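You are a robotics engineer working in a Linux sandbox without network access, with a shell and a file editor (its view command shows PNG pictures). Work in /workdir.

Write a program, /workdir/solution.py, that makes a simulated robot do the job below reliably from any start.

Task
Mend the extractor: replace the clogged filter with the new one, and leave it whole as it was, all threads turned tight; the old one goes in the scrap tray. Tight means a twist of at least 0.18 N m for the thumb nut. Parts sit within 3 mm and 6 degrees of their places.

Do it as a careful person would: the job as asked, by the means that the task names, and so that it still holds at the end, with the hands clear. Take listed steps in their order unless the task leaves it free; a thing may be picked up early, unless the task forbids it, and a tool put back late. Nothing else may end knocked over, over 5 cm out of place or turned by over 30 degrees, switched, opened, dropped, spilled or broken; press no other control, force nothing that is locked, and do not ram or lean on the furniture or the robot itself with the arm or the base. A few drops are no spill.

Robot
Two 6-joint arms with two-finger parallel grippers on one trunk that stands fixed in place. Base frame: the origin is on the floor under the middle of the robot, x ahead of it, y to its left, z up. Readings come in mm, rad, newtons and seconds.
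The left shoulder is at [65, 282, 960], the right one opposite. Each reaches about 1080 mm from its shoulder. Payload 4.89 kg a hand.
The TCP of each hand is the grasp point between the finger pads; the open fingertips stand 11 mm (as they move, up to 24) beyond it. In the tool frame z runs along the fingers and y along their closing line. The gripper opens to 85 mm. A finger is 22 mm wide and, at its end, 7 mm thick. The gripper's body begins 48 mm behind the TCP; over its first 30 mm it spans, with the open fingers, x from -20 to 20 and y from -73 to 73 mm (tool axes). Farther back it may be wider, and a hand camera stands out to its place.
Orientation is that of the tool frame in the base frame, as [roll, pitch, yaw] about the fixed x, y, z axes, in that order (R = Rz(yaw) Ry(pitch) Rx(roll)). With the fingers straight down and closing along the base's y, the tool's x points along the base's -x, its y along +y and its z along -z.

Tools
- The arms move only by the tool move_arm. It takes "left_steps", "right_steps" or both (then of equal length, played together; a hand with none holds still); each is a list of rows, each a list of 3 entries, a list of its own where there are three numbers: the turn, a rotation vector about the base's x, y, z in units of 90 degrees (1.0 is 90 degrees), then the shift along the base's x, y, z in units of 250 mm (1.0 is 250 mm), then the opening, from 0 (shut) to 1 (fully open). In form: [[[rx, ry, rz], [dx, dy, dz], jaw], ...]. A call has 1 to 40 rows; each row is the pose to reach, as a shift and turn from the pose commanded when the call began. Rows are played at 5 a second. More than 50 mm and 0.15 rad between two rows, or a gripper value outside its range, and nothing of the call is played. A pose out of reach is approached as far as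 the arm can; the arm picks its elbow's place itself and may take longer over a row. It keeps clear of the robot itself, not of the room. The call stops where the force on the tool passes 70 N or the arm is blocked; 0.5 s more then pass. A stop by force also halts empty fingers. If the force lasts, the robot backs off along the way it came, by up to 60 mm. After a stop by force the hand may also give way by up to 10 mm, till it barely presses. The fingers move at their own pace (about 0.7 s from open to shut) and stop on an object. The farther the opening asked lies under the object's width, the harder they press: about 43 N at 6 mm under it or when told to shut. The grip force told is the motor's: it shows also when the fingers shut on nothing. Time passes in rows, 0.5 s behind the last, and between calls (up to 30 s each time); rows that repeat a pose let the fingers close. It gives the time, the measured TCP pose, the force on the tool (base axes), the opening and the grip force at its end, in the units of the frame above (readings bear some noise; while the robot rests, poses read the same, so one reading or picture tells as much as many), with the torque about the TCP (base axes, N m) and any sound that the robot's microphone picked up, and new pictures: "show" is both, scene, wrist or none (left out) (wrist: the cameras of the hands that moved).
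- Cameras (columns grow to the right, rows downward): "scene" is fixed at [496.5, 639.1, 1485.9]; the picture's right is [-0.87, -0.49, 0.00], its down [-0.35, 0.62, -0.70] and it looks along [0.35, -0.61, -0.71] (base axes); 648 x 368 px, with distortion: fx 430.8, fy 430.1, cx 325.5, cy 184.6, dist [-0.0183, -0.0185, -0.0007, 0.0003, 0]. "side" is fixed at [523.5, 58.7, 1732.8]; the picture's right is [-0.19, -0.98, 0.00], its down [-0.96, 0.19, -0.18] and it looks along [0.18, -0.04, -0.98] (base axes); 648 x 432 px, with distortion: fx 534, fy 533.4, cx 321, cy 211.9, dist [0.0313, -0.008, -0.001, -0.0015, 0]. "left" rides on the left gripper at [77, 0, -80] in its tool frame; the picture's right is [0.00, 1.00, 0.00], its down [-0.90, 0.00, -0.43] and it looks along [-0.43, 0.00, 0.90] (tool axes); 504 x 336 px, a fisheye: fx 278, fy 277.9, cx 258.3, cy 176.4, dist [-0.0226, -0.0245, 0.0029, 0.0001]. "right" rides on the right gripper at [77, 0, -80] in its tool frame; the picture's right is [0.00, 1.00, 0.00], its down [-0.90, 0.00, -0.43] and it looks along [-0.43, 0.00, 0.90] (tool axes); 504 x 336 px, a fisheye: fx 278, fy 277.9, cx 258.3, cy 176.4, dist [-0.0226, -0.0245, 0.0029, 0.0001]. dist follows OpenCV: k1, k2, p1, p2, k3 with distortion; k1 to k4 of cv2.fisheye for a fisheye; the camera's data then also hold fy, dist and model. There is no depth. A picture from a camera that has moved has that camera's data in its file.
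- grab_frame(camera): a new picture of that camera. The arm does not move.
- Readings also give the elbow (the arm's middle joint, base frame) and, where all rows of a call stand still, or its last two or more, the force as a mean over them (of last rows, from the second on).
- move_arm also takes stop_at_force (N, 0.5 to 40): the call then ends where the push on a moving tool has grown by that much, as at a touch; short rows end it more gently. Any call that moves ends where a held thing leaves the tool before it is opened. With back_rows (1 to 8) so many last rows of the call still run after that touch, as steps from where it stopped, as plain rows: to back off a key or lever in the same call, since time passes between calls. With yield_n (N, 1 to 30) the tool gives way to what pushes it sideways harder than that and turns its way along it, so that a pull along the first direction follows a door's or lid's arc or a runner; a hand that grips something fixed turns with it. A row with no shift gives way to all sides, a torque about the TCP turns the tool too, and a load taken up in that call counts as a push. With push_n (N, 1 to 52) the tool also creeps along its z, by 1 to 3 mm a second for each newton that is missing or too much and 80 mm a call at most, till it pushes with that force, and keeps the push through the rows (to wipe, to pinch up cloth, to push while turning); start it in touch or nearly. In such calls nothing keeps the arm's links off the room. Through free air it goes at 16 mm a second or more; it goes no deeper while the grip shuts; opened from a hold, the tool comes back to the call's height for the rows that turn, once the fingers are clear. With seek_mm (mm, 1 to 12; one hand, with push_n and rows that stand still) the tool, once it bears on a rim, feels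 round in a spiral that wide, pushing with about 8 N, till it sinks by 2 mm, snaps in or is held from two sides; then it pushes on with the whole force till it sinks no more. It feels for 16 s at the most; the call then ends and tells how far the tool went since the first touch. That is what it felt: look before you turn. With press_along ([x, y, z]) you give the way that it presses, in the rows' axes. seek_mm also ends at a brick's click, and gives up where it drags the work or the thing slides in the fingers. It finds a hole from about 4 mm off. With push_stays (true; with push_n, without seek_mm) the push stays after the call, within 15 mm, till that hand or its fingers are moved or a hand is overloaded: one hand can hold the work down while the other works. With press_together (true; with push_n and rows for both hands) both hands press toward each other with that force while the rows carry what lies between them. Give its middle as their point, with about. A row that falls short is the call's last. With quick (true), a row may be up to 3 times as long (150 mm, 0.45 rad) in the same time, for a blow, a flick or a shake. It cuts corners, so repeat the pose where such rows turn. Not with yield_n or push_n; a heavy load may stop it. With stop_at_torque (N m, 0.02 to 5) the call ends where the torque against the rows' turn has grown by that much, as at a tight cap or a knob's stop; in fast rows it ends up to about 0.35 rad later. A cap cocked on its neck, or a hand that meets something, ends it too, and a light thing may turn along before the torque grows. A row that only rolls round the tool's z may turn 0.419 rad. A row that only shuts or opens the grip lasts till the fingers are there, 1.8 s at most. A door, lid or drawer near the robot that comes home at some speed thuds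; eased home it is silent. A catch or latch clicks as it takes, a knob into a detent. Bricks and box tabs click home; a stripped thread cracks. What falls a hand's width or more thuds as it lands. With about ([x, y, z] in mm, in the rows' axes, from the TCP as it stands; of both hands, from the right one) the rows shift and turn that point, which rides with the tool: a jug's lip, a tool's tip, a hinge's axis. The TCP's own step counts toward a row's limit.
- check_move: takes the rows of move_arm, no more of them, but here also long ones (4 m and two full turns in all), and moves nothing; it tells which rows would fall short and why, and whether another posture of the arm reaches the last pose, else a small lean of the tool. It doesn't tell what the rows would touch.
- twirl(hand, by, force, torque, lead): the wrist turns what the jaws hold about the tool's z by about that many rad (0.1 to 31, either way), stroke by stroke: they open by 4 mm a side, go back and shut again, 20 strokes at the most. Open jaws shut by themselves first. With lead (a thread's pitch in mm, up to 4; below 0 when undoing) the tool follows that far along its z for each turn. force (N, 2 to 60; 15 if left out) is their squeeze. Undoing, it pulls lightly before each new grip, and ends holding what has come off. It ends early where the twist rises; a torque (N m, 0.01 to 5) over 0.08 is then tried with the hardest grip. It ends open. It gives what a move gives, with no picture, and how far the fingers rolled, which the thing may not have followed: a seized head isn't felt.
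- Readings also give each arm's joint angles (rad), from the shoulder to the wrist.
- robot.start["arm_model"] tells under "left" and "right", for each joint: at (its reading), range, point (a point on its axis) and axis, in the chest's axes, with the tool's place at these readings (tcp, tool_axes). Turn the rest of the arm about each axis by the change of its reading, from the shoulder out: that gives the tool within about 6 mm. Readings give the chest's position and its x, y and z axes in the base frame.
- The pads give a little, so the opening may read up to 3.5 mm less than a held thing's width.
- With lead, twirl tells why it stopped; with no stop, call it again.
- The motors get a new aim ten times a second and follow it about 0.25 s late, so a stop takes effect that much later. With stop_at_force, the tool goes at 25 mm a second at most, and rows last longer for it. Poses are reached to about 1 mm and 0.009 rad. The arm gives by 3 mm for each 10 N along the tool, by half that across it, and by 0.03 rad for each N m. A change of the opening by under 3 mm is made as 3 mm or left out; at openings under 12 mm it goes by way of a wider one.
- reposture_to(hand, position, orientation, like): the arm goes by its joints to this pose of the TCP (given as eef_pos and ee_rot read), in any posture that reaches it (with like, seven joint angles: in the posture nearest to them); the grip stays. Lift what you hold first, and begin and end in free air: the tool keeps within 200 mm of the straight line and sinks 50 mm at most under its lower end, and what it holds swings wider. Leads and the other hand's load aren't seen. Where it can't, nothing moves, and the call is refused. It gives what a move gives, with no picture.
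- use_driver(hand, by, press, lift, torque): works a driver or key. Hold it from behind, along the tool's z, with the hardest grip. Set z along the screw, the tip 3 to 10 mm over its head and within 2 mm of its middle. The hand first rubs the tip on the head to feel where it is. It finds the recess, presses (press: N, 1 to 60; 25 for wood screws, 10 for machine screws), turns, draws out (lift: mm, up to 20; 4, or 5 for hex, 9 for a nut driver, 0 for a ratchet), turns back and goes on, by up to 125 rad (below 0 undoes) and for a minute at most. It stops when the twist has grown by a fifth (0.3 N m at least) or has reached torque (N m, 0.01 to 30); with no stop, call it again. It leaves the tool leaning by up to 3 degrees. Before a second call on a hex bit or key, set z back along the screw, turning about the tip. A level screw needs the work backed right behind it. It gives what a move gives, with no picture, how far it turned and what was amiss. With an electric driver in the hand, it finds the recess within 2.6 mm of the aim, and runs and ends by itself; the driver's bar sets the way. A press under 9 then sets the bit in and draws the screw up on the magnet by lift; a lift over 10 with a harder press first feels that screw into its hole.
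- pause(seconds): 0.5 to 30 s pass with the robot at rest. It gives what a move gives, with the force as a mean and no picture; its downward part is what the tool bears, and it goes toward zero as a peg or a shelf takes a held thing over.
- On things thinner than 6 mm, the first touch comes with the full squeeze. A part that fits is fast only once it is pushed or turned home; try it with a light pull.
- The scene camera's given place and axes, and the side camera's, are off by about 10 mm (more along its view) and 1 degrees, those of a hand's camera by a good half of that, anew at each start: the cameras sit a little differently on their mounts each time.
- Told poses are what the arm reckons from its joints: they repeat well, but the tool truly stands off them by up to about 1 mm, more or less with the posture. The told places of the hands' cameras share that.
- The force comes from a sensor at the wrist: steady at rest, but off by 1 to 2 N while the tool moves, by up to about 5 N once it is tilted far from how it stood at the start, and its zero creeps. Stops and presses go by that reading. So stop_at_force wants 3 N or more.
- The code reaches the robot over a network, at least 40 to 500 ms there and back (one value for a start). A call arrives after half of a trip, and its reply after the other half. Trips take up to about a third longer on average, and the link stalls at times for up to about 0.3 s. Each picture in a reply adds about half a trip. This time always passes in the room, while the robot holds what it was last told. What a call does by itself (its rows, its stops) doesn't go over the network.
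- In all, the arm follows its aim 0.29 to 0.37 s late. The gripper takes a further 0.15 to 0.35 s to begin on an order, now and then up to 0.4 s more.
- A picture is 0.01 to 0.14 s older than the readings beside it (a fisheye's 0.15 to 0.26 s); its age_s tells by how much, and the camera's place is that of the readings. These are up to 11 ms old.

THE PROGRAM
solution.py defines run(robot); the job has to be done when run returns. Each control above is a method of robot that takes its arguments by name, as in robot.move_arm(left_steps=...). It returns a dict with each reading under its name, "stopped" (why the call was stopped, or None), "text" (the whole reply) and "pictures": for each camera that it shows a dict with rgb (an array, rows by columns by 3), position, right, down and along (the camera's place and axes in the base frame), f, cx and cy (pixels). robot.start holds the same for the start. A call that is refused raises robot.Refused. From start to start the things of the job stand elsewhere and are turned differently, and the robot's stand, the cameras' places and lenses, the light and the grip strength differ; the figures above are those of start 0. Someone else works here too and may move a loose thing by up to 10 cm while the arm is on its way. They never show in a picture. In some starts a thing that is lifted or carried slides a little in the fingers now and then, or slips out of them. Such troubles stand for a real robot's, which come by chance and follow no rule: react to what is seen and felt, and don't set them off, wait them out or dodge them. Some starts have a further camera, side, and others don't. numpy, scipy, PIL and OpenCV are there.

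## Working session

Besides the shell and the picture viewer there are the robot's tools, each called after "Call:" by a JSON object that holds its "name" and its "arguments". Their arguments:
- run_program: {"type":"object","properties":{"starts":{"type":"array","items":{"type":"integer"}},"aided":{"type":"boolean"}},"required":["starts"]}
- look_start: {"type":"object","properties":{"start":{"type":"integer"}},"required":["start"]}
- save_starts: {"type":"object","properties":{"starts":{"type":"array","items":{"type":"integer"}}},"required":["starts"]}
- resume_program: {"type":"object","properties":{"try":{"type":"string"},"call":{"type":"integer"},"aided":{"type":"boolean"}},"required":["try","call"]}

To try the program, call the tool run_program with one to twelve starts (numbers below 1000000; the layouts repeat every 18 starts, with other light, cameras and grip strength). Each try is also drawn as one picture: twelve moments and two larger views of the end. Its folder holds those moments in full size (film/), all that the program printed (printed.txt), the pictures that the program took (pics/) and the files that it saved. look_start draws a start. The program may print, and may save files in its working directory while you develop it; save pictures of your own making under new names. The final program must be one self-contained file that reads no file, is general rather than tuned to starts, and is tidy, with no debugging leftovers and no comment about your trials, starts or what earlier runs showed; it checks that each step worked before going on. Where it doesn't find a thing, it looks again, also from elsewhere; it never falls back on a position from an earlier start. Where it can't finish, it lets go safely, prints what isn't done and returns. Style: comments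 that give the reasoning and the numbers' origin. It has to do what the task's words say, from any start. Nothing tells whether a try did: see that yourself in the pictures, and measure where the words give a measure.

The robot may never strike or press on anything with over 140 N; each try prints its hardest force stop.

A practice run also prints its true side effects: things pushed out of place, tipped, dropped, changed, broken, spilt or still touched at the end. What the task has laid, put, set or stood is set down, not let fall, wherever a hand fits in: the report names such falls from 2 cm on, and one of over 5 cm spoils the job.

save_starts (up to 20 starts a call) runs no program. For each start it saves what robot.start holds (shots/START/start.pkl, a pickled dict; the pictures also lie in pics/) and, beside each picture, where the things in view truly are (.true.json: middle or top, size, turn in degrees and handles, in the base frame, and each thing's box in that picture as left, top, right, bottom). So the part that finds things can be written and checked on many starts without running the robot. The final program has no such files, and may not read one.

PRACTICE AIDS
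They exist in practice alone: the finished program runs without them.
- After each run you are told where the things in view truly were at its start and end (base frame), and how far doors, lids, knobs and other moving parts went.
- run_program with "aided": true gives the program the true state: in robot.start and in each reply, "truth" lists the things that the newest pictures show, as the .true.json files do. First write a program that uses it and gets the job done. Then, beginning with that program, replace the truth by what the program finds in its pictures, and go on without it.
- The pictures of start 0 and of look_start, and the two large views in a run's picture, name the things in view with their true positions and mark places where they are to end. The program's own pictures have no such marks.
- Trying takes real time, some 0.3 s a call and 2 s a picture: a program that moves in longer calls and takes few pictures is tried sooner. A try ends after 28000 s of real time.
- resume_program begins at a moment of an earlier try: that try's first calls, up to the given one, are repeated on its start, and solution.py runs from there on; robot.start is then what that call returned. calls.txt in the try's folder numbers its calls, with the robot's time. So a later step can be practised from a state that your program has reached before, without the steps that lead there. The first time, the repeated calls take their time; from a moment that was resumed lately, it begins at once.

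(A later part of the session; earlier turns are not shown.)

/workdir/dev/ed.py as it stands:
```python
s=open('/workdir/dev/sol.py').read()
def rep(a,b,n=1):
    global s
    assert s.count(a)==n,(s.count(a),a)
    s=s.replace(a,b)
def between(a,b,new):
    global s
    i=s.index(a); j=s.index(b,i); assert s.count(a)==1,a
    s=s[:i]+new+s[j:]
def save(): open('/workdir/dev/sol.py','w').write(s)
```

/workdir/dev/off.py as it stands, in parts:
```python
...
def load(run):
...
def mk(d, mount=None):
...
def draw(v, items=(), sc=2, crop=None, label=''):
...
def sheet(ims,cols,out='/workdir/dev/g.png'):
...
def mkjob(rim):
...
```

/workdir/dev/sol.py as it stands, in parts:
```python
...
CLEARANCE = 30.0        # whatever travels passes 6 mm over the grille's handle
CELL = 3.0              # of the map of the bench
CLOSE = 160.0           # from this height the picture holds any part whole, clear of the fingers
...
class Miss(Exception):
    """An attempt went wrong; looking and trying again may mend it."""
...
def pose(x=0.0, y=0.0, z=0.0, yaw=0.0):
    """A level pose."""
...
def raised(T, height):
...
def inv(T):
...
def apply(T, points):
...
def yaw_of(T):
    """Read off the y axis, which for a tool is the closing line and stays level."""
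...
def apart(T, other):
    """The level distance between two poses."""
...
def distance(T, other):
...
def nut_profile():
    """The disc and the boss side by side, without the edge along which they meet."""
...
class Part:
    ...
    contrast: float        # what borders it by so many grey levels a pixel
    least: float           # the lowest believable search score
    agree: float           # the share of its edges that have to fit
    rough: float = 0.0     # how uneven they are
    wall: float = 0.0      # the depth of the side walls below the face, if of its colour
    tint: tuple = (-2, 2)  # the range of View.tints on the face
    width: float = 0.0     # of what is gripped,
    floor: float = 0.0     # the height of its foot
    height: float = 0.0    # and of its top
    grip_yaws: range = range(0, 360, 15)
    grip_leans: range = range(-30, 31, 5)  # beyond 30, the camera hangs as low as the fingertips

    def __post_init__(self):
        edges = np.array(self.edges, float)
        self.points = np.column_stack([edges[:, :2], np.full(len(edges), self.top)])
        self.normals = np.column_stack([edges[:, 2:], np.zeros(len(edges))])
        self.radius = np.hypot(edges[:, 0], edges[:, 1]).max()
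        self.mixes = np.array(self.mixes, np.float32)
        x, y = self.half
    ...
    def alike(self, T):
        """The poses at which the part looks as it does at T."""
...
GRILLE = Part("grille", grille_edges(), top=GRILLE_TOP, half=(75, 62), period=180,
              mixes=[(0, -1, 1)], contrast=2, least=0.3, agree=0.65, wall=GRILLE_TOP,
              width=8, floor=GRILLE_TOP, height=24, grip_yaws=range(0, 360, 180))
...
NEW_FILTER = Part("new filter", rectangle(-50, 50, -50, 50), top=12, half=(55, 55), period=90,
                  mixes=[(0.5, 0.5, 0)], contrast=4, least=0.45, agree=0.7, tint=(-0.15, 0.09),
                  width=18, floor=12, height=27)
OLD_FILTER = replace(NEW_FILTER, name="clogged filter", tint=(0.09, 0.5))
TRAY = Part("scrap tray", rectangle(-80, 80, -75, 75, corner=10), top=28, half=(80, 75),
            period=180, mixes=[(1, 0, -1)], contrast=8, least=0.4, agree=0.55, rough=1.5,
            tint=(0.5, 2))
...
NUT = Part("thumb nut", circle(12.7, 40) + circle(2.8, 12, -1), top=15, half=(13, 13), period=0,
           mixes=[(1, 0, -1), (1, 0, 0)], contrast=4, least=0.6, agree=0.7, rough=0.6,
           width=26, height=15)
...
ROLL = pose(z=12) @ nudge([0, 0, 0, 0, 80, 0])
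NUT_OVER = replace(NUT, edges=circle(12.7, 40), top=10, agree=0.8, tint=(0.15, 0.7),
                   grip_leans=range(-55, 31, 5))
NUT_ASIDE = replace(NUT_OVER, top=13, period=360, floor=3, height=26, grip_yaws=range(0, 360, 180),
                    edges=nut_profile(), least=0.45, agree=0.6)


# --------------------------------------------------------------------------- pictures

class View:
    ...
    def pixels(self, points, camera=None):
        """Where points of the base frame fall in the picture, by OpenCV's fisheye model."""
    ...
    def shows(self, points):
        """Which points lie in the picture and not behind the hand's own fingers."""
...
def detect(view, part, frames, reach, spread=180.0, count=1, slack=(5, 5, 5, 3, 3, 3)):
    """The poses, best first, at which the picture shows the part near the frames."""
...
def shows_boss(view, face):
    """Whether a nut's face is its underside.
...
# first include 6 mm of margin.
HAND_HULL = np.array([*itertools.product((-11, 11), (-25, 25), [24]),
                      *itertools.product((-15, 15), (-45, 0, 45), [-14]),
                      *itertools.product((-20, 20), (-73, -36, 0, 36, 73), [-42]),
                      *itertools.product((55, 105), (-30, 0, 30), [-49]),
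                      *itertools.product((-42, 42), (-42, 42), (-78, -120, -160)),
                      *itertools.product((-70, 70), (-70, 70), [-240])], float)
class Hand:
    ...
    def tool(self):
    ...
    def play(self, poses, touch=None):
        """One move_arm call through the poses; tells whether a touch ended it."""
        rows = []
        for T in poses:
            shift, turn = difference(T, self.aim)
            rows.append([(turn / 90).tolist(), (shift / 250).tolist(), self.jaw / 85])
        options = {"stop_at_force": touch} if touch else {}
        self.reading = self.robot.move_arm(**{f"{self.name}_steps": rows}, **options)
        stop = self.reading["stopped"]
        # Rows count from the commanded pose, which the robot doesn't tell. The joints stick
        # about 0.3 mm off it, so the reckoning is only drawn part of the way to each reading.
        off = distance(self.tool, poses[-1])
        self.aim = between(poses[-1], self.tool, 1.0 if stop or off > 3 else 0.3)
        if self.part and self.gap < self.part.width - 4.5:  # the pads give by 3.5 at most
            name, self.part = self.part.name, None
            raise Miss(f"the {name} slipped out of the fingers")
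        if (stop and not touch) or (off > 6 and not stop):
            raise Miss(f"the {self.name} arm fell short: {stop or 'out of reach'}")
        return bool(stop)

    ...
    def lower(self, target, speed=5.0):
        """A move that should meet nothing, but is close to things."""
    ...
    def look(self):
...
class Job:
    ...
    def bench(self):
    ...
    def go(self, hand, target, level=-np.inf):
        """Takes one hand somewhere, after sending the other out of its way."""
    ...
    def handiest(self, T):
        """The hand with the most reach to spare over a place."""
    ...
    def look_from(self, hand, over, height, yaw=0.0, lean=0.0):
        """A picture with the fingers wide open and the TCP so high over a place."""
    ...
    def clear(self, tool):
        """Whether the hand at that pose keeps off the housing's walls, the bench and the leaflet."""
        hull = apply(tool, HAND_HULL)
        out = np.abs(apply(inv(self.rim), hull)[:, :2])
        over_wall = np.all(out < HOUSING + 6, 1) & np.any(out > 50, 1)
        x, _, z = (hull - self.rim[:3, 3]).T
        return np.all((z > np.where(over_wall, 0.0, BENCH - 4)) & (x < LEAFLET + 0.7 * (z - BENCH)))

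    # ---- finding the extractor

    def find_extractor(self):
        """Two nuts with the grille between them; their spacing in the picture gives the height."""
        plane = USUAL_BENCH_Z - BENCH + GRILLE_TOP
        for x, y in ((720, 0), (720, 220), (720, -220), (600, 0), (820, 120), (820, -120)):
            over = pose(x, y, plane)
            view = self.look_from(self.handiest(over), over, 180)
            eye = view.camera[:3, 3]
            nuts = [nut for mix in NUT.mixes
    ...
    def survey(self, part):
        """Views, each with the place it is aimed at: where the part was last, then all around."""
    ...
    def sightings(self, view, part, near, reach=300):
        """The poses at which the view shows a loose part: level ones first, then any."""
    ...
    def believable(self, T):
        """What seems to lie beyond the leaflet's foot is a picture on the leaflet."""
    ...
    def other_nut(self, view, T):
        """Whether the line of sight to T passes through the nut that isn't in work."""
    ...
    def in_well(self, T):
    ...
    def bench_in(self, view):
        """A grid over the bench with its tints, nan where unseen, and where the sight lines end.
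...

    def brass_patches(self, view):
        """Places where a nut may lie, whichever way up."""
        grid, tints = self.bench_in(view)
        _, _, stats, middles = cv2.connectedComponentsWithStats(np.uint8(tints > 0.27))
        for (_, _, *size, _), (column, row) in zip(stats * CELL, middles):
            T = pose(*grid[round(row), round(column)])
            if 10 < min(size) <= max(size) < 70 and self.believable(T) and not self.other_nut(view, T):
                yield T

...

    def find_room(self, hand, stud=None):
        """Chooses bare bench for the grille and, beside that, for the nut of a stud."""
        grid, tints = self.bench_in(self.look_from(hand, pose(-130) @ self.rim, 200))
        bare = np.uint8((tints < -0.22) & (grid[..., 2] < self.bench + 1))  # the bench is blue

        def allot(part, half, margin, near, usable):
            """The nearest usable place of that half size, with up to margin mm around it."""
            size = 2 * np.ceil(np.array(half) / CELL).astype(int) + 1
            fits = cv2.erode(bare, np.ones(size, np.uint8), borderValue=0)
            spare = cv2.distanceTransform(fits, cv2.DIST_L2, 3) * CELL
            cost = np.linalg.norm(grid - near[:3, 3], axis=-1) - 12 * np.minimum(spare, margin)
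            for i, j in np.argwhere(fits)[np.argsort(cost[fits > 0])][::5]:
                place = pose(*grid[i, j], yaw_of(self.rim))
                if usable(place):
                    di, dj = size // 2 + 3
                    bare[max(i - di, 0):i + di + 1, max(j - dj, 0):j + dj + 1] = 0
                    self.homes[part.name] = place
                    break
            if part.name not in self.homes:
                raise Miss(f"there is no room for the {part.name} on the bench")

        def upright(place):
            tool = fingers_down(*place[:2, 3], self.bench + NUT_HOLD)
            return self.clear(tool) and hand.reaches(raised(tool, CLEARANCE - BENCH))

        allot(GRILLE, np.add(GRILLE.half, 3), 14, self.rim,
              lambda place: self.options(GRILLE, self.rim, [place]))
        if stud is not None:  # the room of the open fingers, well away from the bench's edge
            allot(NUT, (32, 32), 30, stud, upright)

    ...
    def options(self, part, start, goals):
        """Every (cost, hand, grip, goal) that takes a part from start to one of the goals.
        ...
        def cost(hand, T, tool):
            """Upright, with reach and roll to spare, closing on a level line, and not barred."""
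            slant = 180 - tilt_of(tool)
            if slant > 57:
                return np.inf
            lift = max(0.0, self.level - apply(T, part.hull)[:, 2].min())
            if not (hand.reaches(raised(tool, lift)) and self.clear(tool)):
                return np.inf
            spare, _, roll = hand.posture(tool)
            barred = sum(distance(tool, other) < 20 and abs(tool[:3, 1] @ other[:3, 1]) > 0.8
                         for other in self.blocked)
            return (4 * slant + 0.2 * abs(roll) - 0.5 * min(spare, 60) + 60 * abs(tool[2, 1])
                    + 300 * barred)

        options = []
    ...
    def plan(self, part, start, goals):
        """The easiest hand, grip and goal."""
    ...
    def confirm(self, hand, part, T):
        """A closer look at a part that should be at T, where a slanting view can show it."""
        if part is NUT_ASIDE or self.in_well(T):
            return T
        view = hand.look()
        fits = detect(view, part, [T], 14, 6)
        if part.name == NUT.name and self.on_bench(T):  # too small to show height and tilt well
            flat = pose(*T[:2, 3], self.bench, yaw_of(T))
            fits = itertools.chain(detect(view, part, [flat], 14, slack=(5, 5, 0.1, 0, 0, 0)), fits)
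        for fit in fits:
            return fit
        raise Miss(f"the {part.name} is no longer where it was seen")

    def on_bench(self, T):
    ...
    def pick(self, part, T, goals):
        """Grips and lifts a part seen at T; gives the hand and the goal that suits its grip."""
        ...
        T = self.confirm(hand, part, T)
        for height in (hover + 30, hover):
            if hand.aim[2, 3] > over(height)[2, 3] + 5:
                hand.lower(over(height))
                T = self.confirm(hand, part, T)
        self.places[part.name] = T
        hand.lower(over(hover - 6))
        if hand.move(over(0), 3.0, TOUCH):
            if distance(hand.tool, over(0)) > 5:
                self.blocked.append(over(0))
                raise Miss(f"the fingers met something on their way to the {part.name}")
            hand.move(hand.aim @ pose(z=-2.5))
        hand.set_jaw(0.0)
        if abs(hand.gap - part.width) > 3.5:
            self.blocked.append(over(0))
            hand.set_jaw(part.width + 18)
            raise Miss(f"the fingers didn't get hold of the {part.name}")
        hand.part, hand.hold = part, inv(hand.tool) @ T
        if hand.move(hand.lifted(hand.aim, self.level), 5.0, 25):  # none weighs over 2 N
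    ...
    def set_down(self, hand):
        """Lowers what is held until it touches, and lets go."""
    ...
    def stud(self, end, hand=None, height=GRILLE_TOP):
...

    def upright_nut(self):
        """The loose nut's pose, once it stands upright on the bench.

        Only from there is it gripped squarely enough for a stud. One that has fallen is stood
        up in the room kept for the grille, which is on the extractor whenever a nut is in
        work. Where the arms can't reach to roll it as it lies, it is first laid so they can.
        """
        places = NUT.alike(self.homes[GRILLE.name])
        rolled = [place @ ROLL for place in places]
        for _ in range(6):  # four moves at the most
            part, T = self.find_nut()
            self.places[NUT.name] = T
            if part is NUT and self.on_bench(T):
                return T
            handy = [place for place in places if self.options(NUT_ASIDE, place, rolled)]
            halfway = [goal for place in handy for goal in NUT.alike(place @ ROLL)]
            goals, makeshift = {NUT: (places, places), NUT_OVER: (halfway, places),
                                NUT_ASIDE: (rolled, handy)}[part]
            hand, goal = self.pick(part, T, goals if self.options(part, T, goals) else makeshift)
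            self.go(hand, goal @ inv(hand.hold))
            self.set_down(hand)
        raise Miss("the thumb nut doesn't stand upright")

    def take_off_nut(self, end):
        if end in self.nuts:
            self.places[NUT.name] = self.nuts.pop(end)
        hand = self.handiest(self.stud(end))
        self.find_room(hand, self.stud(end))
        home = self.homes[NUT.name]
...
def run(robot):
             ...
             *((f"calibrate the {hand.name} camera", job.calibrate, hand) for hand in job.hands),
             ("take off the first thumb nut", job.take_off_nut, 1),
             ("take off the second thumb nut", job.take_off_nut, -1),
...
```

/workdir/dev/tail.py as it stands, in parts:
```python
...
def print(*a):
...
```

```bash
cd /workdir; cat > dev/ev.sh <<'EOF'
# events of a run: sh dev/ev.sh RUN
awk '/VIEW/{v=$0; sub(/.*VIEW /,"",v); split(v,a," "); n=a[1]; t=""; if (index($0,"|")) t=substr($0,index($0,"|"))} /NUTIS|DROP|##/{print substr($0,1,100), "v" n, (/NUTIS/? t:"")} /PLAN/{p=$0; getline; if ($0 !~ /way_up|retire/ || p !~ /tilt [0-9] [0-9] /) print substr(p,1,150)}' runs/$1/log.txt | sed 's/\.[0-9]*\([] ,]\)/\1/g; s/  */ /g'
EOF
for s in 16 9 31; do echo == $s; sh dev/ev.sh 017_start$s; done
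```

```text
== 16
[ 334] NUTIS UP [675 4 739] yaw 90 tilt 0 v21 
[ 334] PLAN right tilt 25 55 post [282 23 6] [ 52 2 -20] goal [ 688 -145 751] yaw -13 tilt 80.0
[ 410] NUTIS ASIDE [ 695 -148 739 ] yaw 149 tilt 0 v29 | mb nut [694, -147, 753] y-120 t90
[ 410] PLAN right tilt 25 55 post [294 19 -47] [161 -4 -40] goal [ 688 -145 751] yaw -59 tilt 80.0
[ 446] ## done 0 v29 
[ 467] NUTIS OVER [ 696 -157 738] yaw -59 tilt 1 v32 | mb nut [696, -158, 747] y-113 t180
[ 467] PLAN right tilt 24 55 post [334 13 -12] [ 52 2 -20] goal [ 688 -145 751] yaw -46 tilt 80.0
[ 566] NUTIS ASIDE [ 692 -151 739 ] yaw -29 tilt 0 v42 | mb nut [695, -151, 753] y-120 t90
[ 566] PLAN right tilt 25 55 post [300 19 -45] [161 -4 -40] goal [ 688 -145 751] yaw -59 tilt 80.0
[ 624] NUTIS UP [ 694 -156 739] yaw -59 tilt 0 v45 
[ 655] DROP thumb nut 0 [ -65 -137 29] v48 
[ 663] ## done 1 v48 
[ 675] NUTIS OVER [ 755 -112 747] yaw -57 tilt 17 v51 | mb nut [755, -111, 749] y-111 t21
[ 675] PLAN right tilt 25 40 post [117 7 -31] [381 17 -13] goal [ 688 -145 751] yaw -5 tilt 80.0
[ 686] ## setback: the thumb nut is no longer where it was seen v52 
[ 699] NUTIS OVER [ 755 -113 747] yaw -56 tilt 17 v55 | mb nut [755, -111, 749] y-111 t21
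[ 699] PLAN right tilt 24 40 post [113 8 -31] [381 17 -13] goal [ 688 -145 751] yaw -5 tilt 80.0
[ 709] ## setback: the thumb nut is no longer where it was seen v56 
[ 723] NUTIS UP [ 756 -114 743] yaw -55 tilt 17 v59 | mb nut [755, -111, 749] y-111 t21
[ 723] PLAN right tilt 18 0 post [234 16 3] [243 12 3] goal [ 688 -145 739] yaw -59 tilt 0.0
[ 780] NUTIS UP [ 687 -142 740] yaw -59 tilt 0 v65 
[ 810] DROP thumb nut 0 [-111 -166 30] v68 
[ 817] ## done 2 v68 
[ 831] NUTIS ASIDE [685 -99 739 ] yaw -94 tilt 0 v71 | mb nut [685, -102, 753] y175 t90
[ 831] PLAN right tilt 25 55 post [ 159 24 -121] [161 -4 -40] goal [ 688 -145 751] yaw -59 tilt 80.0
[ 889] NUTIS UP [ 694 -156 739] yaw -59 tilt 1 v74 
[ 920] DROP thumb nut 0 [ -42 -111 30 ] v77 
[ 928] ## done 3 v77 
[ 940] NUTIS OVER [ 752 -107 736] yaw -59 tilt 2 v80 | mb nut [751, -108, 747] y86 t180
[ 940] PLAN right tilt 23 55 post [264 12 17] [ 52 2 -20] goal [ 688 -145 751] yaw -119 tilt 80.0
[ 955] ## setback: the thumb nut is no longer where it was seen v83 
[ 970] NUTIS OVER [ 751 -108 740] yaw -59 tilt 1 v86 | mb nut [751, -108, 747] y86 t180
[ 970] PLAN right tilt 24 55 post [268 11 17] [ 52 2 -20] goal [ 688 -145 751] yaw -119 tilt 80.0
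[ 991] ## setback: the fingers met something on their way to the thumb nut v89 
[ 1007] NUTIS OVER [ 751 -107 738] yaw -59 tilt 1 v92 | mb nut [751, -108, 747] y86 t180
[ 1007] PLAN right tilt 24 55 post [207 6 84] [ 52 2 -20] goal [ 688 -145 751] yaw 155 tilt 80.0
[ 1023] ## setback: the thumb nut is no longer where it was seen v95 
[ 1040] NUTIS OVER [ 751 -107 738] yaw -59 tilt 1 v98 | mb nut [751, -108, 747] y86 t180
[ 1040] PLAN right tilt 39 40 post [80 25 59] [381 17 -13] goal [ 688 -145 751] yaw -174 tilt 80.0
[ 1061] ## setback: the right hand met something in its way v101 
[ 1087] NUTIS OVER [ 751 -107 738] yaw -59 tilt 0 v105 | mb nut [751, -108, 747] y86 t180
[ 1087] PLAN right tilt 25 55 post [211 6 84] [ 52 2 -20] goal [ 688 -145 751] yaw 155 tilt 80.0
[ 1106] ## setback: the thumb nut is no longer where it was seen v108 
[ 1124] NUTIS OVER [ 751 -108 740] yaw -59 tilt 0 v111 | mb nut [751, -108, 747] y86 t180
[ 1124] PLAN right tilt 25 55 post [209 5 84] [ 52 2 -20] goal [ 688 -145 751] yaw 155 tilt 80.0
[ 1144] ## setback: the right hand met something in its way v114 
[ 1147] ## FAILED 4 v114 
== 9
[ 315] NUTIS UP [671 150 740] yaw 90 tilt 0 v21 
[ 315] PLAN right tilt 24 55 post [189 34 -4] [147 4 -49] goal [690 -44 751] yaw -42 tilt 80.0
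[ 350] ## setback: the thumb nut slipped out of the fingers v24 
[ 387] NUTIS ASIDE [ 737 -157 751] yaw 102 tilt 14 v29 | mb nut [739, -152, 753] y-166 t90
[ 387] PLAN right tilt 13 55 post [174 7 96] [146 3 -49] goal [690 -44 751] yaw -59 tilt 80.0
[ 405] ## setback: the fingers met something on their way to the thumb nut v29 
[ 424] NUTIS ASIDE [ 739 -154 739] yaw 103 tilt 0 v32 | mb nut [739, -152, 753] y-166 t90
[ 424] PLAN right tilt 55 25 post [188 -6 -58] [316 18 11] goal [690 -44 751] yaw -149 tilt 80.0
[ 437] ## setback: the fingers met something on their way to the thumb nut v32 
[ 456] NUTIS ASIDE [ 739 -154 739] yaw 103 tilt 0 v35 | mb nut [739, -152, 753] y-166 t90
[ 456] PLAN right tilt 55 25 post [187 -6 -58] [316 18 11] goal [690 -44 751] yaw -149 tilt 80.0
[ 469] ## setback: the fingers met something on their way to the thumb nut v35 
[ 486] NUTIS ASIDE [ 739 -154 739] yaw 104 tilt 0 v38 | mb nut [739, -152, 753] y-166 t90
[ 486] PLAN right tilt 55 25 post [182 -6 -57] [316 18 11] goal [690 -44 751] yaw -149 tilt 80.0
[ 500] ## setback: the fingers met something on their way to the thumb nut v38 
[ 518] NUTIS ASIDE [ 739 -154 739] yaw 104 tilt 0 v41 | mb nut [739, -152, 753] y-166 t90
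[ 518] PLAN right tilt 55 25 post [186 -6 -58] [316 18 11] goal [690 -44 751] yaw -149 tilt 80.0
[ 532] ## setback: the fingers met something on their way to the thumb nut v41 
[ 534] ## FAILED 0 v41 
== 31
[ 333] ## setback: the thumb nut slipped out of the fingers v16 
[ 362] NUTIS UP [848 147 741] yaw 89 tilt 0 v22 
[ 362] PLAN left tilt 1 0 post [ 89 -10 -65] [207 -11 -4] goal [729 151 739] yaw 149 tilt 0.0
[ 419] NUTIS UP [727 152 740] yaw 89 tilt 0 v30 
[ 419] PLAN right tilt 25 55 post [147 32 -2] [115 -4 -41] goal [ 737 -145 751] yaw -43 tilt 80.0
[ 460] ## setback: the thumb nut slipped out of the fingers v33 
[ 491] NUTIS ASIDE [ 745 -137 757] yaw 124 tilt 9 v36 | mb nut [741, -137, 753] y-149 t90
[ 491] PLAN right tilt 33 40 post [160 2 -52] [340 15 -12] goal [ 737 -145 751] yaw 179 tilt 80.0
[ 512] ## setback: the fingers didn't get hold of the thumb nut v36 
[ 563] NUTIS ASIDE [ 746 -136 739] yaw 120 tilt 0 v43 | mb nut [744, -134, 753] y31 t90
[ 563] PLAN right tilt 45 35 post [125 -1 -49] [332 15 -13] goal [ 737 -145 751] yaw 179 tilt 80.0
[ 619] NUTIS UP [ 721 -145 740] yaw 179 tilt 0 v46 
[ 619] PLAN right tilt 25 55 post [306 14 -13] [115 -4 -41] goal [ 737 -145 751] yaw 119 tilt 80.0
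[ 715] NUTIS ASIDE [ 743 -154 739] yaw 119 tilt 0 v56 | mb nut [741, -153, 753] y30 t90
[ 715] PLAN right tilt 25 55 post [204 19 -78] [113 -4 -41] goal [ 737 -145 751] yaw -60 tilt 80.0
[ 753] ## done 0 v56 
[ 778] NUTIS OVER [ 747 -158 737] yaw -60 tilt 0 v60 | mb nut [745, -159, 747] y-46 t180
[ 778] PLAN right tilt 25 55 post [288 12 -12] [115 -4 -41] goal [ 737 -145 751] yaw -77 tilt 80.0
[ 866] NUTIS ASIDE [ 742 -152 739] yaw -61 tilt 0 v68 | mb nut [742, -155, 753] y-150 t90
[ 866] PLAN right tilt 25 55 post [202 19 -80] [113 -4 -41] goal [ 737 -145 751] yaw -60 tilt 80.0
[ 923] NUTIS UP [ 744 -159 739] yaw -60 tilt 0 v71 
[ 956] DROP thumb nut 0 [-54 -58 29] v74 
[ 965] ## done 1 v74 
[ 980] NUTIS UP [797 -38 825] yaw -30 tilt 1 v77 
[ 980] PLAN right tilt 2 0 post [78 18 -4] [197 11 3] goal [ 737 -145 739] yaw -30 tilt 0.0
[ 1025] NUTIS UP [ 737 -145 739 ] yaw -30 tilt 1 v81 
[ 1059] DROP thumb nut 0 [-49 -35 29] v84 
[ 1068] ## done 2 v84 
[ 1085] NUTIS UP [803 -7 825] yaw -0 tilt 1 v87 
[ 1085] PLAN right tilt 1 0 post [61 20 -5] [197 11 3] goal [ 737 -145 739] yaw -0 tilt 0.0
[ 1134] NUTIS UP [ 737 -145 740] yaw -0 tilt 0 v91 
[ 1167] DROP thumb nut 0 [-48 -34 29] v94 
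[ 1176] ## done 3 v94 
[ 1199] NUTIS UP [812 -2 824] yaw 30 tilt 23 v97 | mb nut [814, -5, 831] y-155 t24
[ 1199] PLAN right tilt 23 0 post [ 72 13 -87] [197 11 3] goal [ 737 -145 739] yaw 119 tilt 0.0
[ 1225] ## setback: the thumb nut slipped out of the fingers v99 
[ 1261] NUTIS UP [812 -2 823] yaw 31 tilt 23 v102 | mb nut [813, -5, 832] y-155 t24
[ 1261] PLAN right tilt 23 0 post [ 68 13 -87] [197 11 3] goal [ 737 -145 739] yaw 119 tilt 0.0
[ 1320] NUTIS UP [ 737 -145 740] yaw 119 tilt 0 v107 
[ 1320] ## done 4 v107 
[ 1320] ## all recovered v107 
```

```bash
cd /workdir && sh dev/ev.sh 017_start12 | tail -14; sh dev/ev.sh 017_start5 | grep -A1 DROP | tail -2; cd dev; cat > t28.py <<'EOF'
from off import *
ims=[]
for run,ids in (('017_start16',[51,52,55,56,80,83,95,108]),):
    V=load(run)
    for i in ids:
        v=mk(V[i]); t=min([t for t in V[i]['truth'] if t['name']=='thumb nut'],key=lambda t:t['centre'][2]); p=v.pixels(np.array(t['centre'])).astype(int)
        x0=np.clip(p[0]-80,0,344); y0=np.clip(p[1]-60,0,216); ims.append(draw(v,sc=3,crop=(x0,y0,x0+160,y0+120),label=f'{run} {i}'))
V=load('017_start12'); n=0; seen=set()
for i,d in enumerate(V):
    t=[t for t in d['truth'] or [] if t['name']=='thumb nut' and abs(t['centre'][2]-752)<2 and t['centre'][0]>820]
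    if not t: continue
    v=mk(d); key=tuple(np.round(v.camera[:3,3]/25))
    if key in seen or not v.shows(np.array(t[0]['centre'])[None]).all(): continue
    seen.add(key); p=v.pixels(np.array(t[0]['centre'])).astype(int)
    x0=np.clip(p[0]-80,0,344); y0=np.clip(p[1]-60,0,216); ims.append(draw(v,sc=3,crop=(x0,y0,x0+160,y0+120),label=f"12: {i} {d['by']} t{t[0]['tilt']}"))
sheet(ims[:16],4)
EOF
python3 t28.py
```

```text
[ 768] DROP thumb nut 0 [-44 -95 29] v69 
[ 775] ## done 2 v69 
[ 787] NUTIS UP [ 813 -125 742] yaw -119 tilt 1 v72 
[ 787] PLAN right tilt 2 0 post [119 12 63] [50 14 1] goal [857 -84 829] yaw -179 tilt 0.0
[ 807] DROP thumb nut 0 [-22 -85 30] v75 
[ 814] ## done 3 v75 
[ 973] ## setback: the thumb nut isn't to be seen v90 
[ 992] NUTIS ASIDE [ 851 -161 735 ] yaw 94 tilt 33 v93 | mb nut [839, -155, 752] y78 t50
[ 992] ## setback: the thumb nut is out of reach v93 
[ 1175] ## setback: the thumb nut isn't to be seen v110 
[ 1336] ## setback: the thumb nut isn't to be seen v123 
[ 1508] ## setback: the thumb nut isn't to be seen v136 
[ 1685] ## setback: the thumb nut isn't to be seen v149 
[ 1694] ## FAILED 4 v149 
[ 760] DROP thumb nut 0 [ -2 -67 30 ] v53 
[ 768] ## done 2 v53 
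```

View /workdir/dev/g.png

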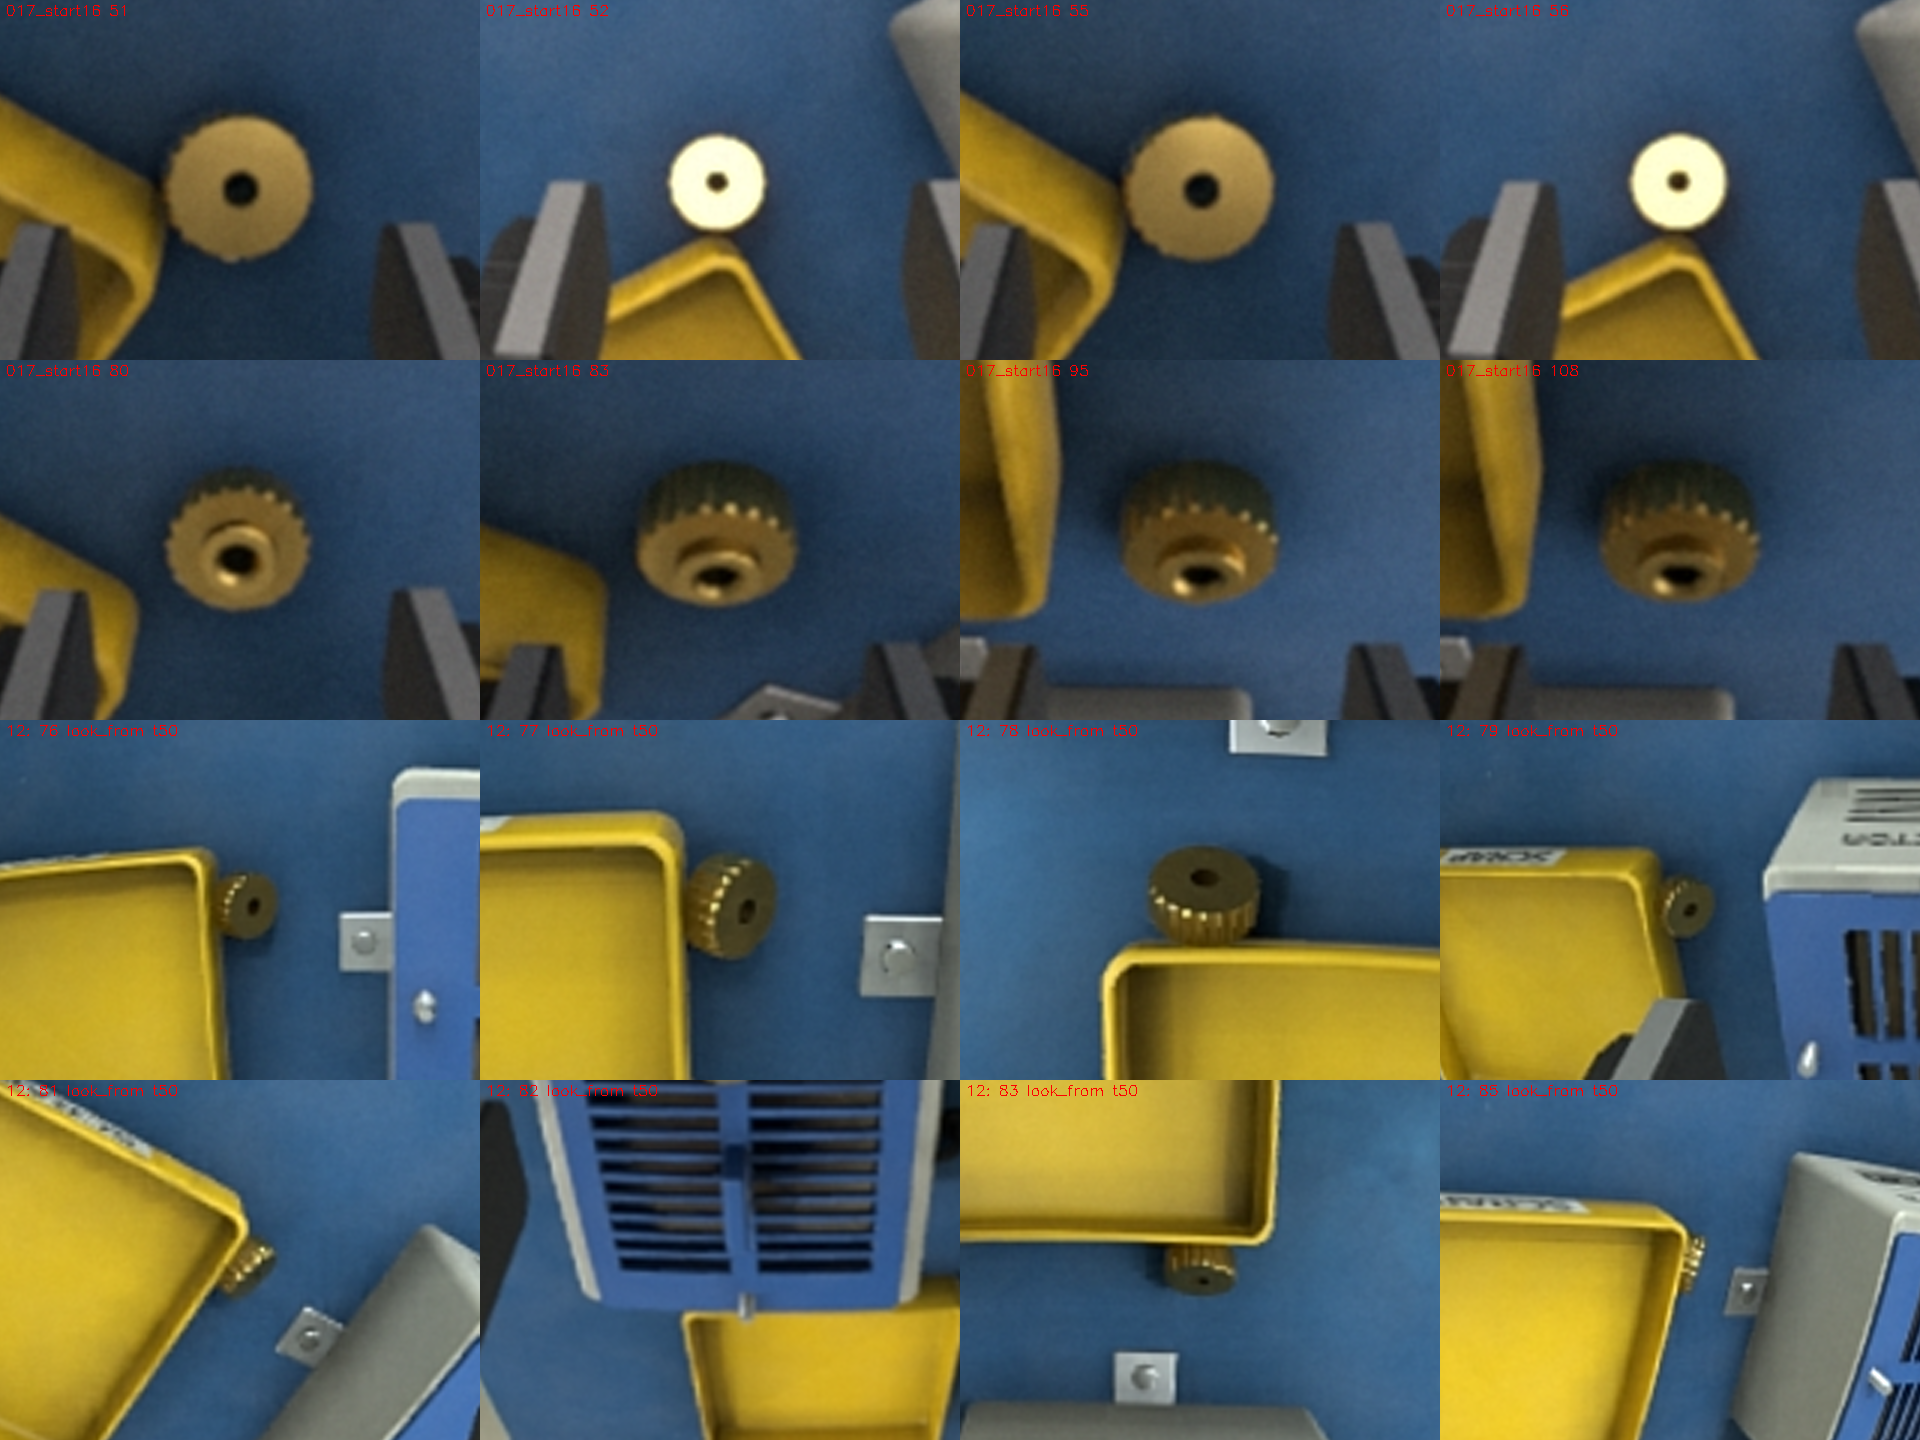

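```bash
cd /workdir/dev && cat > t29.py <<'EOF'
from off import *
ims=[]
for run,ids in (('017_start16',[51,52,83]),('017_start12',[76,77,78,81,92,93]),('014_start6',[298,72]),('014_start20',[137,166]),('017_start31',[96,76]),('014_start17',[115])):
    V=load(run)
    for i in ids:
        v=mk(V[i]); N=[t for t in V[i]['truth'] if t['name']=='thumb nut']; t=max(N,key=lambda t:(t['tilt']>5,-t['centre'][2])); p=v.pixels(np.array(t['centre'])).astype(int)
        x0=np.clip(p[0]-50,0,404); y0=np.clip(p[1]-40,0,256)
        a=draw(v,sc=2,crop=(x0,y0,x0+100,y0+80),label=f'{run[9:]} {i}')
        r,g,b=np.moveaxis(cv2.blur(v.rgb,(3,3)),-1,0); T=((r-b)/(r+b+1)-v.cast)[y0:y0+80,x0:x0+100]
        q=np.digitize(T,[0.0,0.1,0.2,0.3,0.5,0.6,0.7]); col=np.array([(60,0,0),(90,90,90),(255,120,0),(255,255,0),(0,200,0),(0,255,255),(0,120,255),(0,0,255)],np.uint8)
        ims.append(np.hstack([a,cv2.resize(col[q],None,fx=2,fy=2,interpolation=cv2.INTER_NEAREST)]))
sheet(ims,4)
EOF
python3 t29.py
```

```text
(no output)
```

View /workdir/dev/g.png

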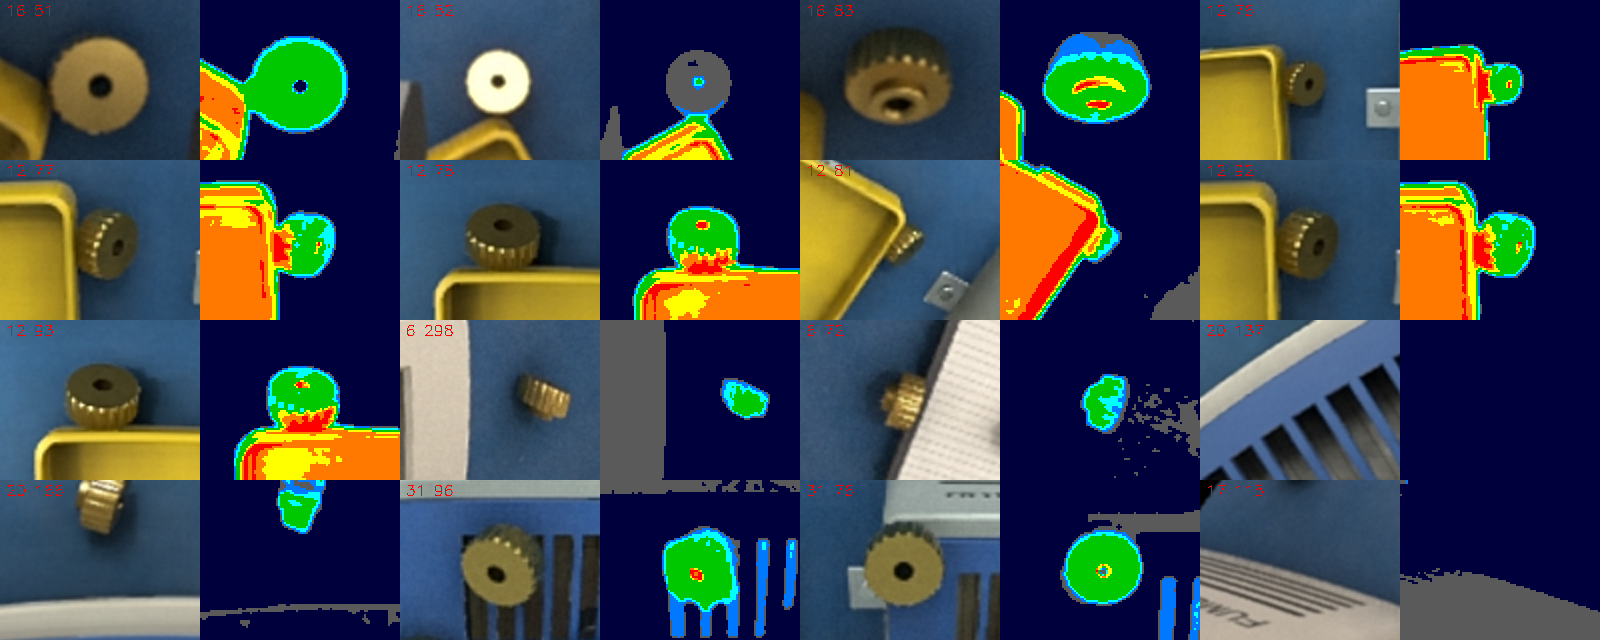

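```bash
cd /workdir/dev && python3 - <<'EOF'
from ed import *
rep('''    height: float = 0.0    # and of its top
''','''    height: float = 0.0    # and of its top
    give: float = 3.5      # how much less than that width the fingers may read
''')
rep('''edges=nut_profile(), least=0.45, agree=0.6)
''','''edges=nut_profile(), least=0.45, agree=0.6)
# Or it lies anyhow, on or against something, and is gripped as a lump 10 to 28 mm thick.
NUT_LUMP = replace(NUT, floor=3, height=26, give=16)
''')
rep('''        if self.part and self.gap < self.part.width - 4.5:  # the pads give by 3.5 at most
''','''        if self.part and self.gap < self.part.width - self.part.give - 1:
''')
rep('''HAND_HULL = np.array([*itertools.product((-11, 11), (-25, 25), [24]),
''','''HAND_HULL = np.array([*itertools.product((-11, 11), (-25, 25), (24, 4)),
''')
rep("CELL = 3.0 ","CELL = 2.0 ")
rep('''np.argsort(cost[fits > 0])][::5]''','''np.argsort(cost[fits > 0])][::11]''')
rep("di, dj = size // 2 + 3","di, dj = size // 2 + 5")
rep('''    # ---- finding the extractor
''','''    def crowding(self, tool, part):
        """How far the fingers at that pose come within 14 mm of the edge of another thing."""
        things = [(self.places[other.name], other.half, other.top)
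                  for other in (TRAY, NEW_FILTER, OLD_FILTER)
                  if other is not part and other.name in self.places]
        if part.name == NUT.name:
            things += [(nut, NUT.half, NUT.top) for nut in self.nuts.values()]
            things += [(self.rim, (22, 4), GRILLE.height)]  # the handle
        gaps = [14.0]
        for T, half, top in things:
            hull = apply(inv(T) @ tool, HAND_HULL)
            gaps.extend(np.abs((np.abs(hull[hull[:, 2] < top + 3, :2]) - half).max(1)))
        return 14 - min(gaps)

    # ---- finding the extractor
''')
between("    def brass_patches(self, view):","    def find_room(",'''    def lumps(self, view):
        """Places, best first, where a patch of a nut's size and tint stands out.

        Brass has a tint of 0.3 to 0.5, between the clogged filter's and the tray's.
        """
        grid, tints = self.bench_in(view)
        brass = np.float32((tints > 0.24) & (tints < 0.53))
        near, far = (cv2.GaussianBlur(brass, (0, 0), size / CELL) for size in (7, 20))
        score = near - far  # 0.6 for a whole nut; the corner of a wide patch gives 0.3
        peaks = (score > LUMP) & (score == cv2.dilate(score, np.ones((21, 21))))
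        for point in grid[peaks][np.argsort(-score[peaks])]:
            # The nut's middle is about 11 mm over the place where the line of sight ends.
            sight = view.camera[:3, 3] - point
            T = pose(*(point + 11 * sight / sight[2]))
            if self.believable(T) and not self.other_nut(view, T):
                yield raised(T, -11)

    def find_nut(self):
        """The part that stands for the way the loose nut lies, and its pose."""
        for view, over in self.survey(NUT):
            for guess in itertools.chain(self.lumps(view), self.sightings(view, NUT, over)):
                hand = self.handiest(guess)
                close = self.look_from(hand, guess, 100)
                for found in self.way_up(close, guess):
                    return found
                # The profile of a nut on its side is true only with the camera right above it.
                above = self.look_from(hand, pose(y=70 * hand.side) @ guess, 100, 90 * hand.side)
                for lump in itertools.chain(self.lumps(above), self.lumps(close),
                                            self.sightings(close, NUT, guess, 25)):
                    if apart(lump, guess) < 40:
                        lump = pose(*lump[:3, 3])
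                        for T in detect(above, NUT_ASIDE, [lump], 14, slack=(5, 5, 0.1, 0, 0, 5)):
                            return NUT_ASIDE, T
                        return NUT_LUMP, lump
        raise Miss("the thumb nut isn't to be seen")

    def nut_faces(self, view, near, reach):
        """The round face of a nut that lies flat on the bench, either way up."""
        for part in (NUT, NUT_OVER):
            for T in detect(view, part, [pose(*near[:2, 3], self.bench)], reach):
                face = T @ pose(z=part.top)
                if self.on_bench(raised(face, -12.5)) and not self.other_nut(view, face):
                    yield face

    def way_up(self, view, guess):
        """If the view shows such a face, what a look from 35 mm over it makes of the nut."""
        face = next(self.nut_faces(view, guess, 25), None)
        T = pose(*(guess if face is None else face)[:2, 3], self.bench)
        if face is None or not self.options(NUT, T, [T]):
            return
        hand, grip, _ = self.plan(NUT, T, [T])
        hand.jaw = NUT.width + 18
        self.go(hand, raised(T @ grip, 35))
        hand.lower(raised(T @ grip, 35))
        view = hand.look()
        for face in self.nut_faces(view, T, 14):
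            yield NUT_OVER if shows_boss(view, face) else NUT, pose(*face[:2, 3], self.bench)

''')
rep('''CELL = 2.0 ''','''LUMP = 0.33
CELL = 2.0 ''')
rep('''            return (4 * slant + 0.2 * abs(roll) - 0.5 * min(spare, 60) + 60 * abs(tool[2, 1])
                    + 300 * barred)
''','''            return (4 * slant + 0.2 * abs(roll) - 0.5 * min(spare, 60) + 60 * abs(tool[2, 1])
                    + 20 * self.crowding(tool, part) + 300 * barred)
''')
rep('''            barred = sum(distance(tool, other) < 20 and abs(tool[:3, 1] @ other[:3, 1]) > 0.8
''','''            barred = sum(distance(tool, other) < 20 and abs(tool[:3, 1] @ other[:3, 1]) > 0.9
''')
rep('''        if part is NUT_ASIDE or self.in_well(T):
''','''        if part in (NUT_OVER, NUT_ASIDE, NUT_LUMP) or self.in_well(T):
''')
rep('''        if part.name == NUT.name and self.on_bench(T):  # too small to show height and tilt well
            flat = pose(*T[:2, 3], self.bench, yaw_of(T))
            fits = itertools.chain(detect(view, part, [flat], 14, slack=(5, 5, 0.1, 0, 0, 0)), fits)
''','''        if part is NUT:  # it is known to stand on the bench, and too small to show its height well
            fits = itertools.chain(detect(view, part, [T], 14, slack=(5, 5, 0.1, 0, 0, 0)), fits)
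''')
rep('''            if distance(hand.tool, over(0)) > 5:
''','''            if distance(hand.tool, over(0)) > (13 if part is NUT_LUMP else 5):  # it may lie on a filter
''')
rep('''        if abs(hand.gap - part.width) > 3.5:
''','''        if not -part.give < hand.gap - part.width < 3.5:
''')
between("    def upright_nut(self):","    def take_off_nut(",'''    def upright_nut(self):
        """The loose nut's pose, once it stands upright on the bench.

        Only from there is it gripped squarely enough for a stud. One that lies otherwise is
        taken to the room kept for the grille, which is on the extractor whenever a nut is in
        work. There it is rolled upright, after being turned if the arms can't reach to do so.
        """
        room = self.homes[GRILLE.name]
        places = NUT.alike(room)
        rolled = [place @ ROLL for place in places]
        for _ in range(6):  # that makes four moves at the most
            part, T = self.find_nut()
            self.places[NUT.name] = T
            if part is NUT:
                return T
            handy = [place for place in places if self.options(NUT_ASIDE, place, rolled)]
            if part is NUT_LUMP or apart(T, room) > 35:
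                part, goals = NUT_LUMP, places
            elif part is NUT_OVER:
                goals = [goal for place in handy for goal in NUT.alike(place @ ROLL)]
            else:
                goals = rolled if self.options(part, T, rolled) else handy
            hand, goal = self.pick(part, T, goals)
            self.go(hand, goal @ inv(hand.hold))
            self.set_down(hand)
        raise Miss("the thumb nut doesn't stand upright")

''')
rep('''             ("take off the first thumb nut",''','''             *((f"find the {part.name}", job.find, part) for part in (TRAY, NEW_FILTER)),
             ("take off the first thumb nut",''')
save()
EOF
cat > t30.py <<'EOF'
from off import *
import glob,os
sol.LUMP=0.2
tot={}; FP=[]
for run in sorted(glob.glob('/workdir/runs/01[47]_*')):
    run=os.path.basename(run); V=load(run); rim=[d['rim'] for d in V if d['rim'] is not None][-1]; J=mkjob(rim)
    for i,d in enumerate(V):
        if d['part'] or d['rim'] is None or d['by']!='look_from' or not d['truth']: continue
        gr=[t for t in d['truth'] if 'grille' in t['name']]
        if not gr or np.linalg.norm(np.array(gr[0]['centre'])-rim[:3,3])>20: continue
        v=mk(d)
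        if run=='014_start23' and d['hand']=='left': v.cast=-0.08
        A=[t for t in d['truth'] if t['name']=='thumb nut' and t['centre'][2]>700]
        grid,tints=J.bench_in(v); brass=np.float32((tints>0.24)&(tints<0.53))
        near,far=(cv2.GaussianBlur(brass,(0,0),s/CELL) for s in (7,20)); score=near-far
        peaks=(score>0.2)&(score==cv2.dilate(score,np.ones((21,21))))
        P=[]
        for p,s in zip(grid[peaks],score[peaks]):
            sg=v.camera[:3,3]-p; q=p+11*sg/sg[2]
            if J.believable(pose(*q)): P.append((q,s))
        used=set()
        for t in A:
            c=np.array(t['centre']); s=c-v.camera[:3,3]; sl=np.degrees(np.arctan2(np.hypot(*s[:2]),-s[2]))
            ray=s/np.linalg.norm(s)
            for k,(q,_) in enumerate(P):
                if np.linalg.norm(np.cross(ray,q-v.camera[:3,3]))<22: used.add(k)
            if not v.shows(c[None]+[[15,0,0],[-15,0,0],[0,15,0],[0,-15,0]]).all() or sl>26 or -s[2]>250: continue
            k=min(range(len(P)),key=lambda k:np.linalg.norm(P[k][0][:2]-c[:2]),default=None)
            e,sc=(np.linalg.norm(P[k][0][:2]-c[:2]),P[k][1]) if P else (99,0)
            if e>25: sc=0
            tot.setdefault(('side' if 80<t['tilt']<100 else 'over' if t['tilt']>170 else 'up' if t['tilt']<10 else 'askew', c[2]>800),[]).append((e,sc))
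        FP+=[(P[k][1],run,i,(P[k][0]-rim[:3,3]).round(),round(v.camera[2,3]-740)) for k in range(len(P)) if k not in used]
for k,x in sorted(tot.items()):
    x=np.array(x); print(k,len(x),'err',np.percentile(x[x[:,1]>0,0],[50,90,100]),'score',np.percentile(x[:,1],[2,10,25,50]))
FP.sort(key=lambda x:-x[0]); print(len(FP),[sum(x[0]>t for x in FP) for t in (.25,.3,.33,.36,.4)])
seen=set()
for x in FP[:150]:
    k=(x[1],*(x[3]//40))
    if k not in seen: seen.add(k); print(x)
EOF
time python3 t30.py
```

```text
('askew', np.False_) 22 err [ 3.11  9.4  21.08] score [0.09 0.32 0.41 0.48]
('askew', np.True_) 10 err [1.08 3.72 7.47] score [0.51 0.52 0.54 0.57]
('over', np.False_) 67 err [1.33 2.11 3.2 ] score [0.55 0.55 0.56 0.58]
('over', np.True_) 7 err [0.81 2.29 3.21] score [0.57 0.58 0.58 0.6 ]
('side', np.False_) 113 err [3.23 6.88 8.82] score [0.21 0.26 0.39 0.43]
('side', np.True_) 45 err [3.76 5.51 6.42] score [0.58 0.59 0.6  0.62]
('up', np.False_) 118 err [1.1  2.16 2.88] score [0.56 0.57 0.58 0.59]
('up', np.True_) 30 err [2.48 6.95 8.1 ] score [0.45 0.47 0.47 0.55]
2271 [np.int64(1303), np.int64(904), np.int64(757), np.int64(619), np.int64(489)]
(np.float32(0.5716812), '014_start20', 266, array([  61., -212.,  -69.]), 229)
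(np.float32(0.54963815), '014_start20', 304, array([   8., -234.,  -69.]), 302)
(np.float32(0.52530575), '014_start11', 110, array([  14., -245.,  -69.]), 255)
(np.float32(0.5146983), '014_start26', 83, array([  14., -219.,  -69.]), 238)
(np.float32(0.5133513), '014_start20', 209, array([  37., -200.,  -69.]), 230)
(np.float32(0.5100326), '014_start20', 140, array([  24., -256.,  -69.]), 238)
(np.float32(0.5017047), '014_start19', 277, array([  -2., -242.,  -69.]), 318)
(np.float32(0.50050396), '014_start19', 287, array([   0., -244.,  -69.]), 318)
(np.float32(0.49687153), '014_start16', 121, array([  14., -249.,  -69.]), 241)
(np.float32(0.49177328), '014_start11', 89, array([  42., -204.,  -69.]), 254)
(np.float32(0.49115285), '014_start11', 131, array([  12., -239.,  -69.]), 250)
(np.float32(0.4909978), '014_start20', 311, array([  59., -241.,  -69.]), 301)
(np.float32(0.48600563), '014_start9', 126, array([  30., -200.,  -69.]), 232)
(np.float32(0.48488966), '014_start26', 89, array([  29., -256.,  -69.]), 237)
(np.float32(0.4792472), '014_start19', 297, array([   0., -240.,  -69.]), 318)
(np.float32(0.4733851), '014_start26', 90, array([  37., -200.,  -69.]), 235)
(np.float32(0.4728531), '014_start25', 108, array([  67., -162.,  -69.]), 268)
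(np.float32(0.4727331), '014_start9', 114, array([  32., -201.,  -69.]), 239)
(np.float32(0.4694264), '014_start16', 118, array([  62., -230.,  -69.]), 271)
(np.float32(0.46475384), '017_start12', 116, array([ -16., -167.,  -69.]), 309)
(np.float32(0.46445182), '014_start25', 145, array([ -19., -160.,  -69.]), 304)
real	1m47.983s
user	1m36.667s
sys	0m4.273s
```

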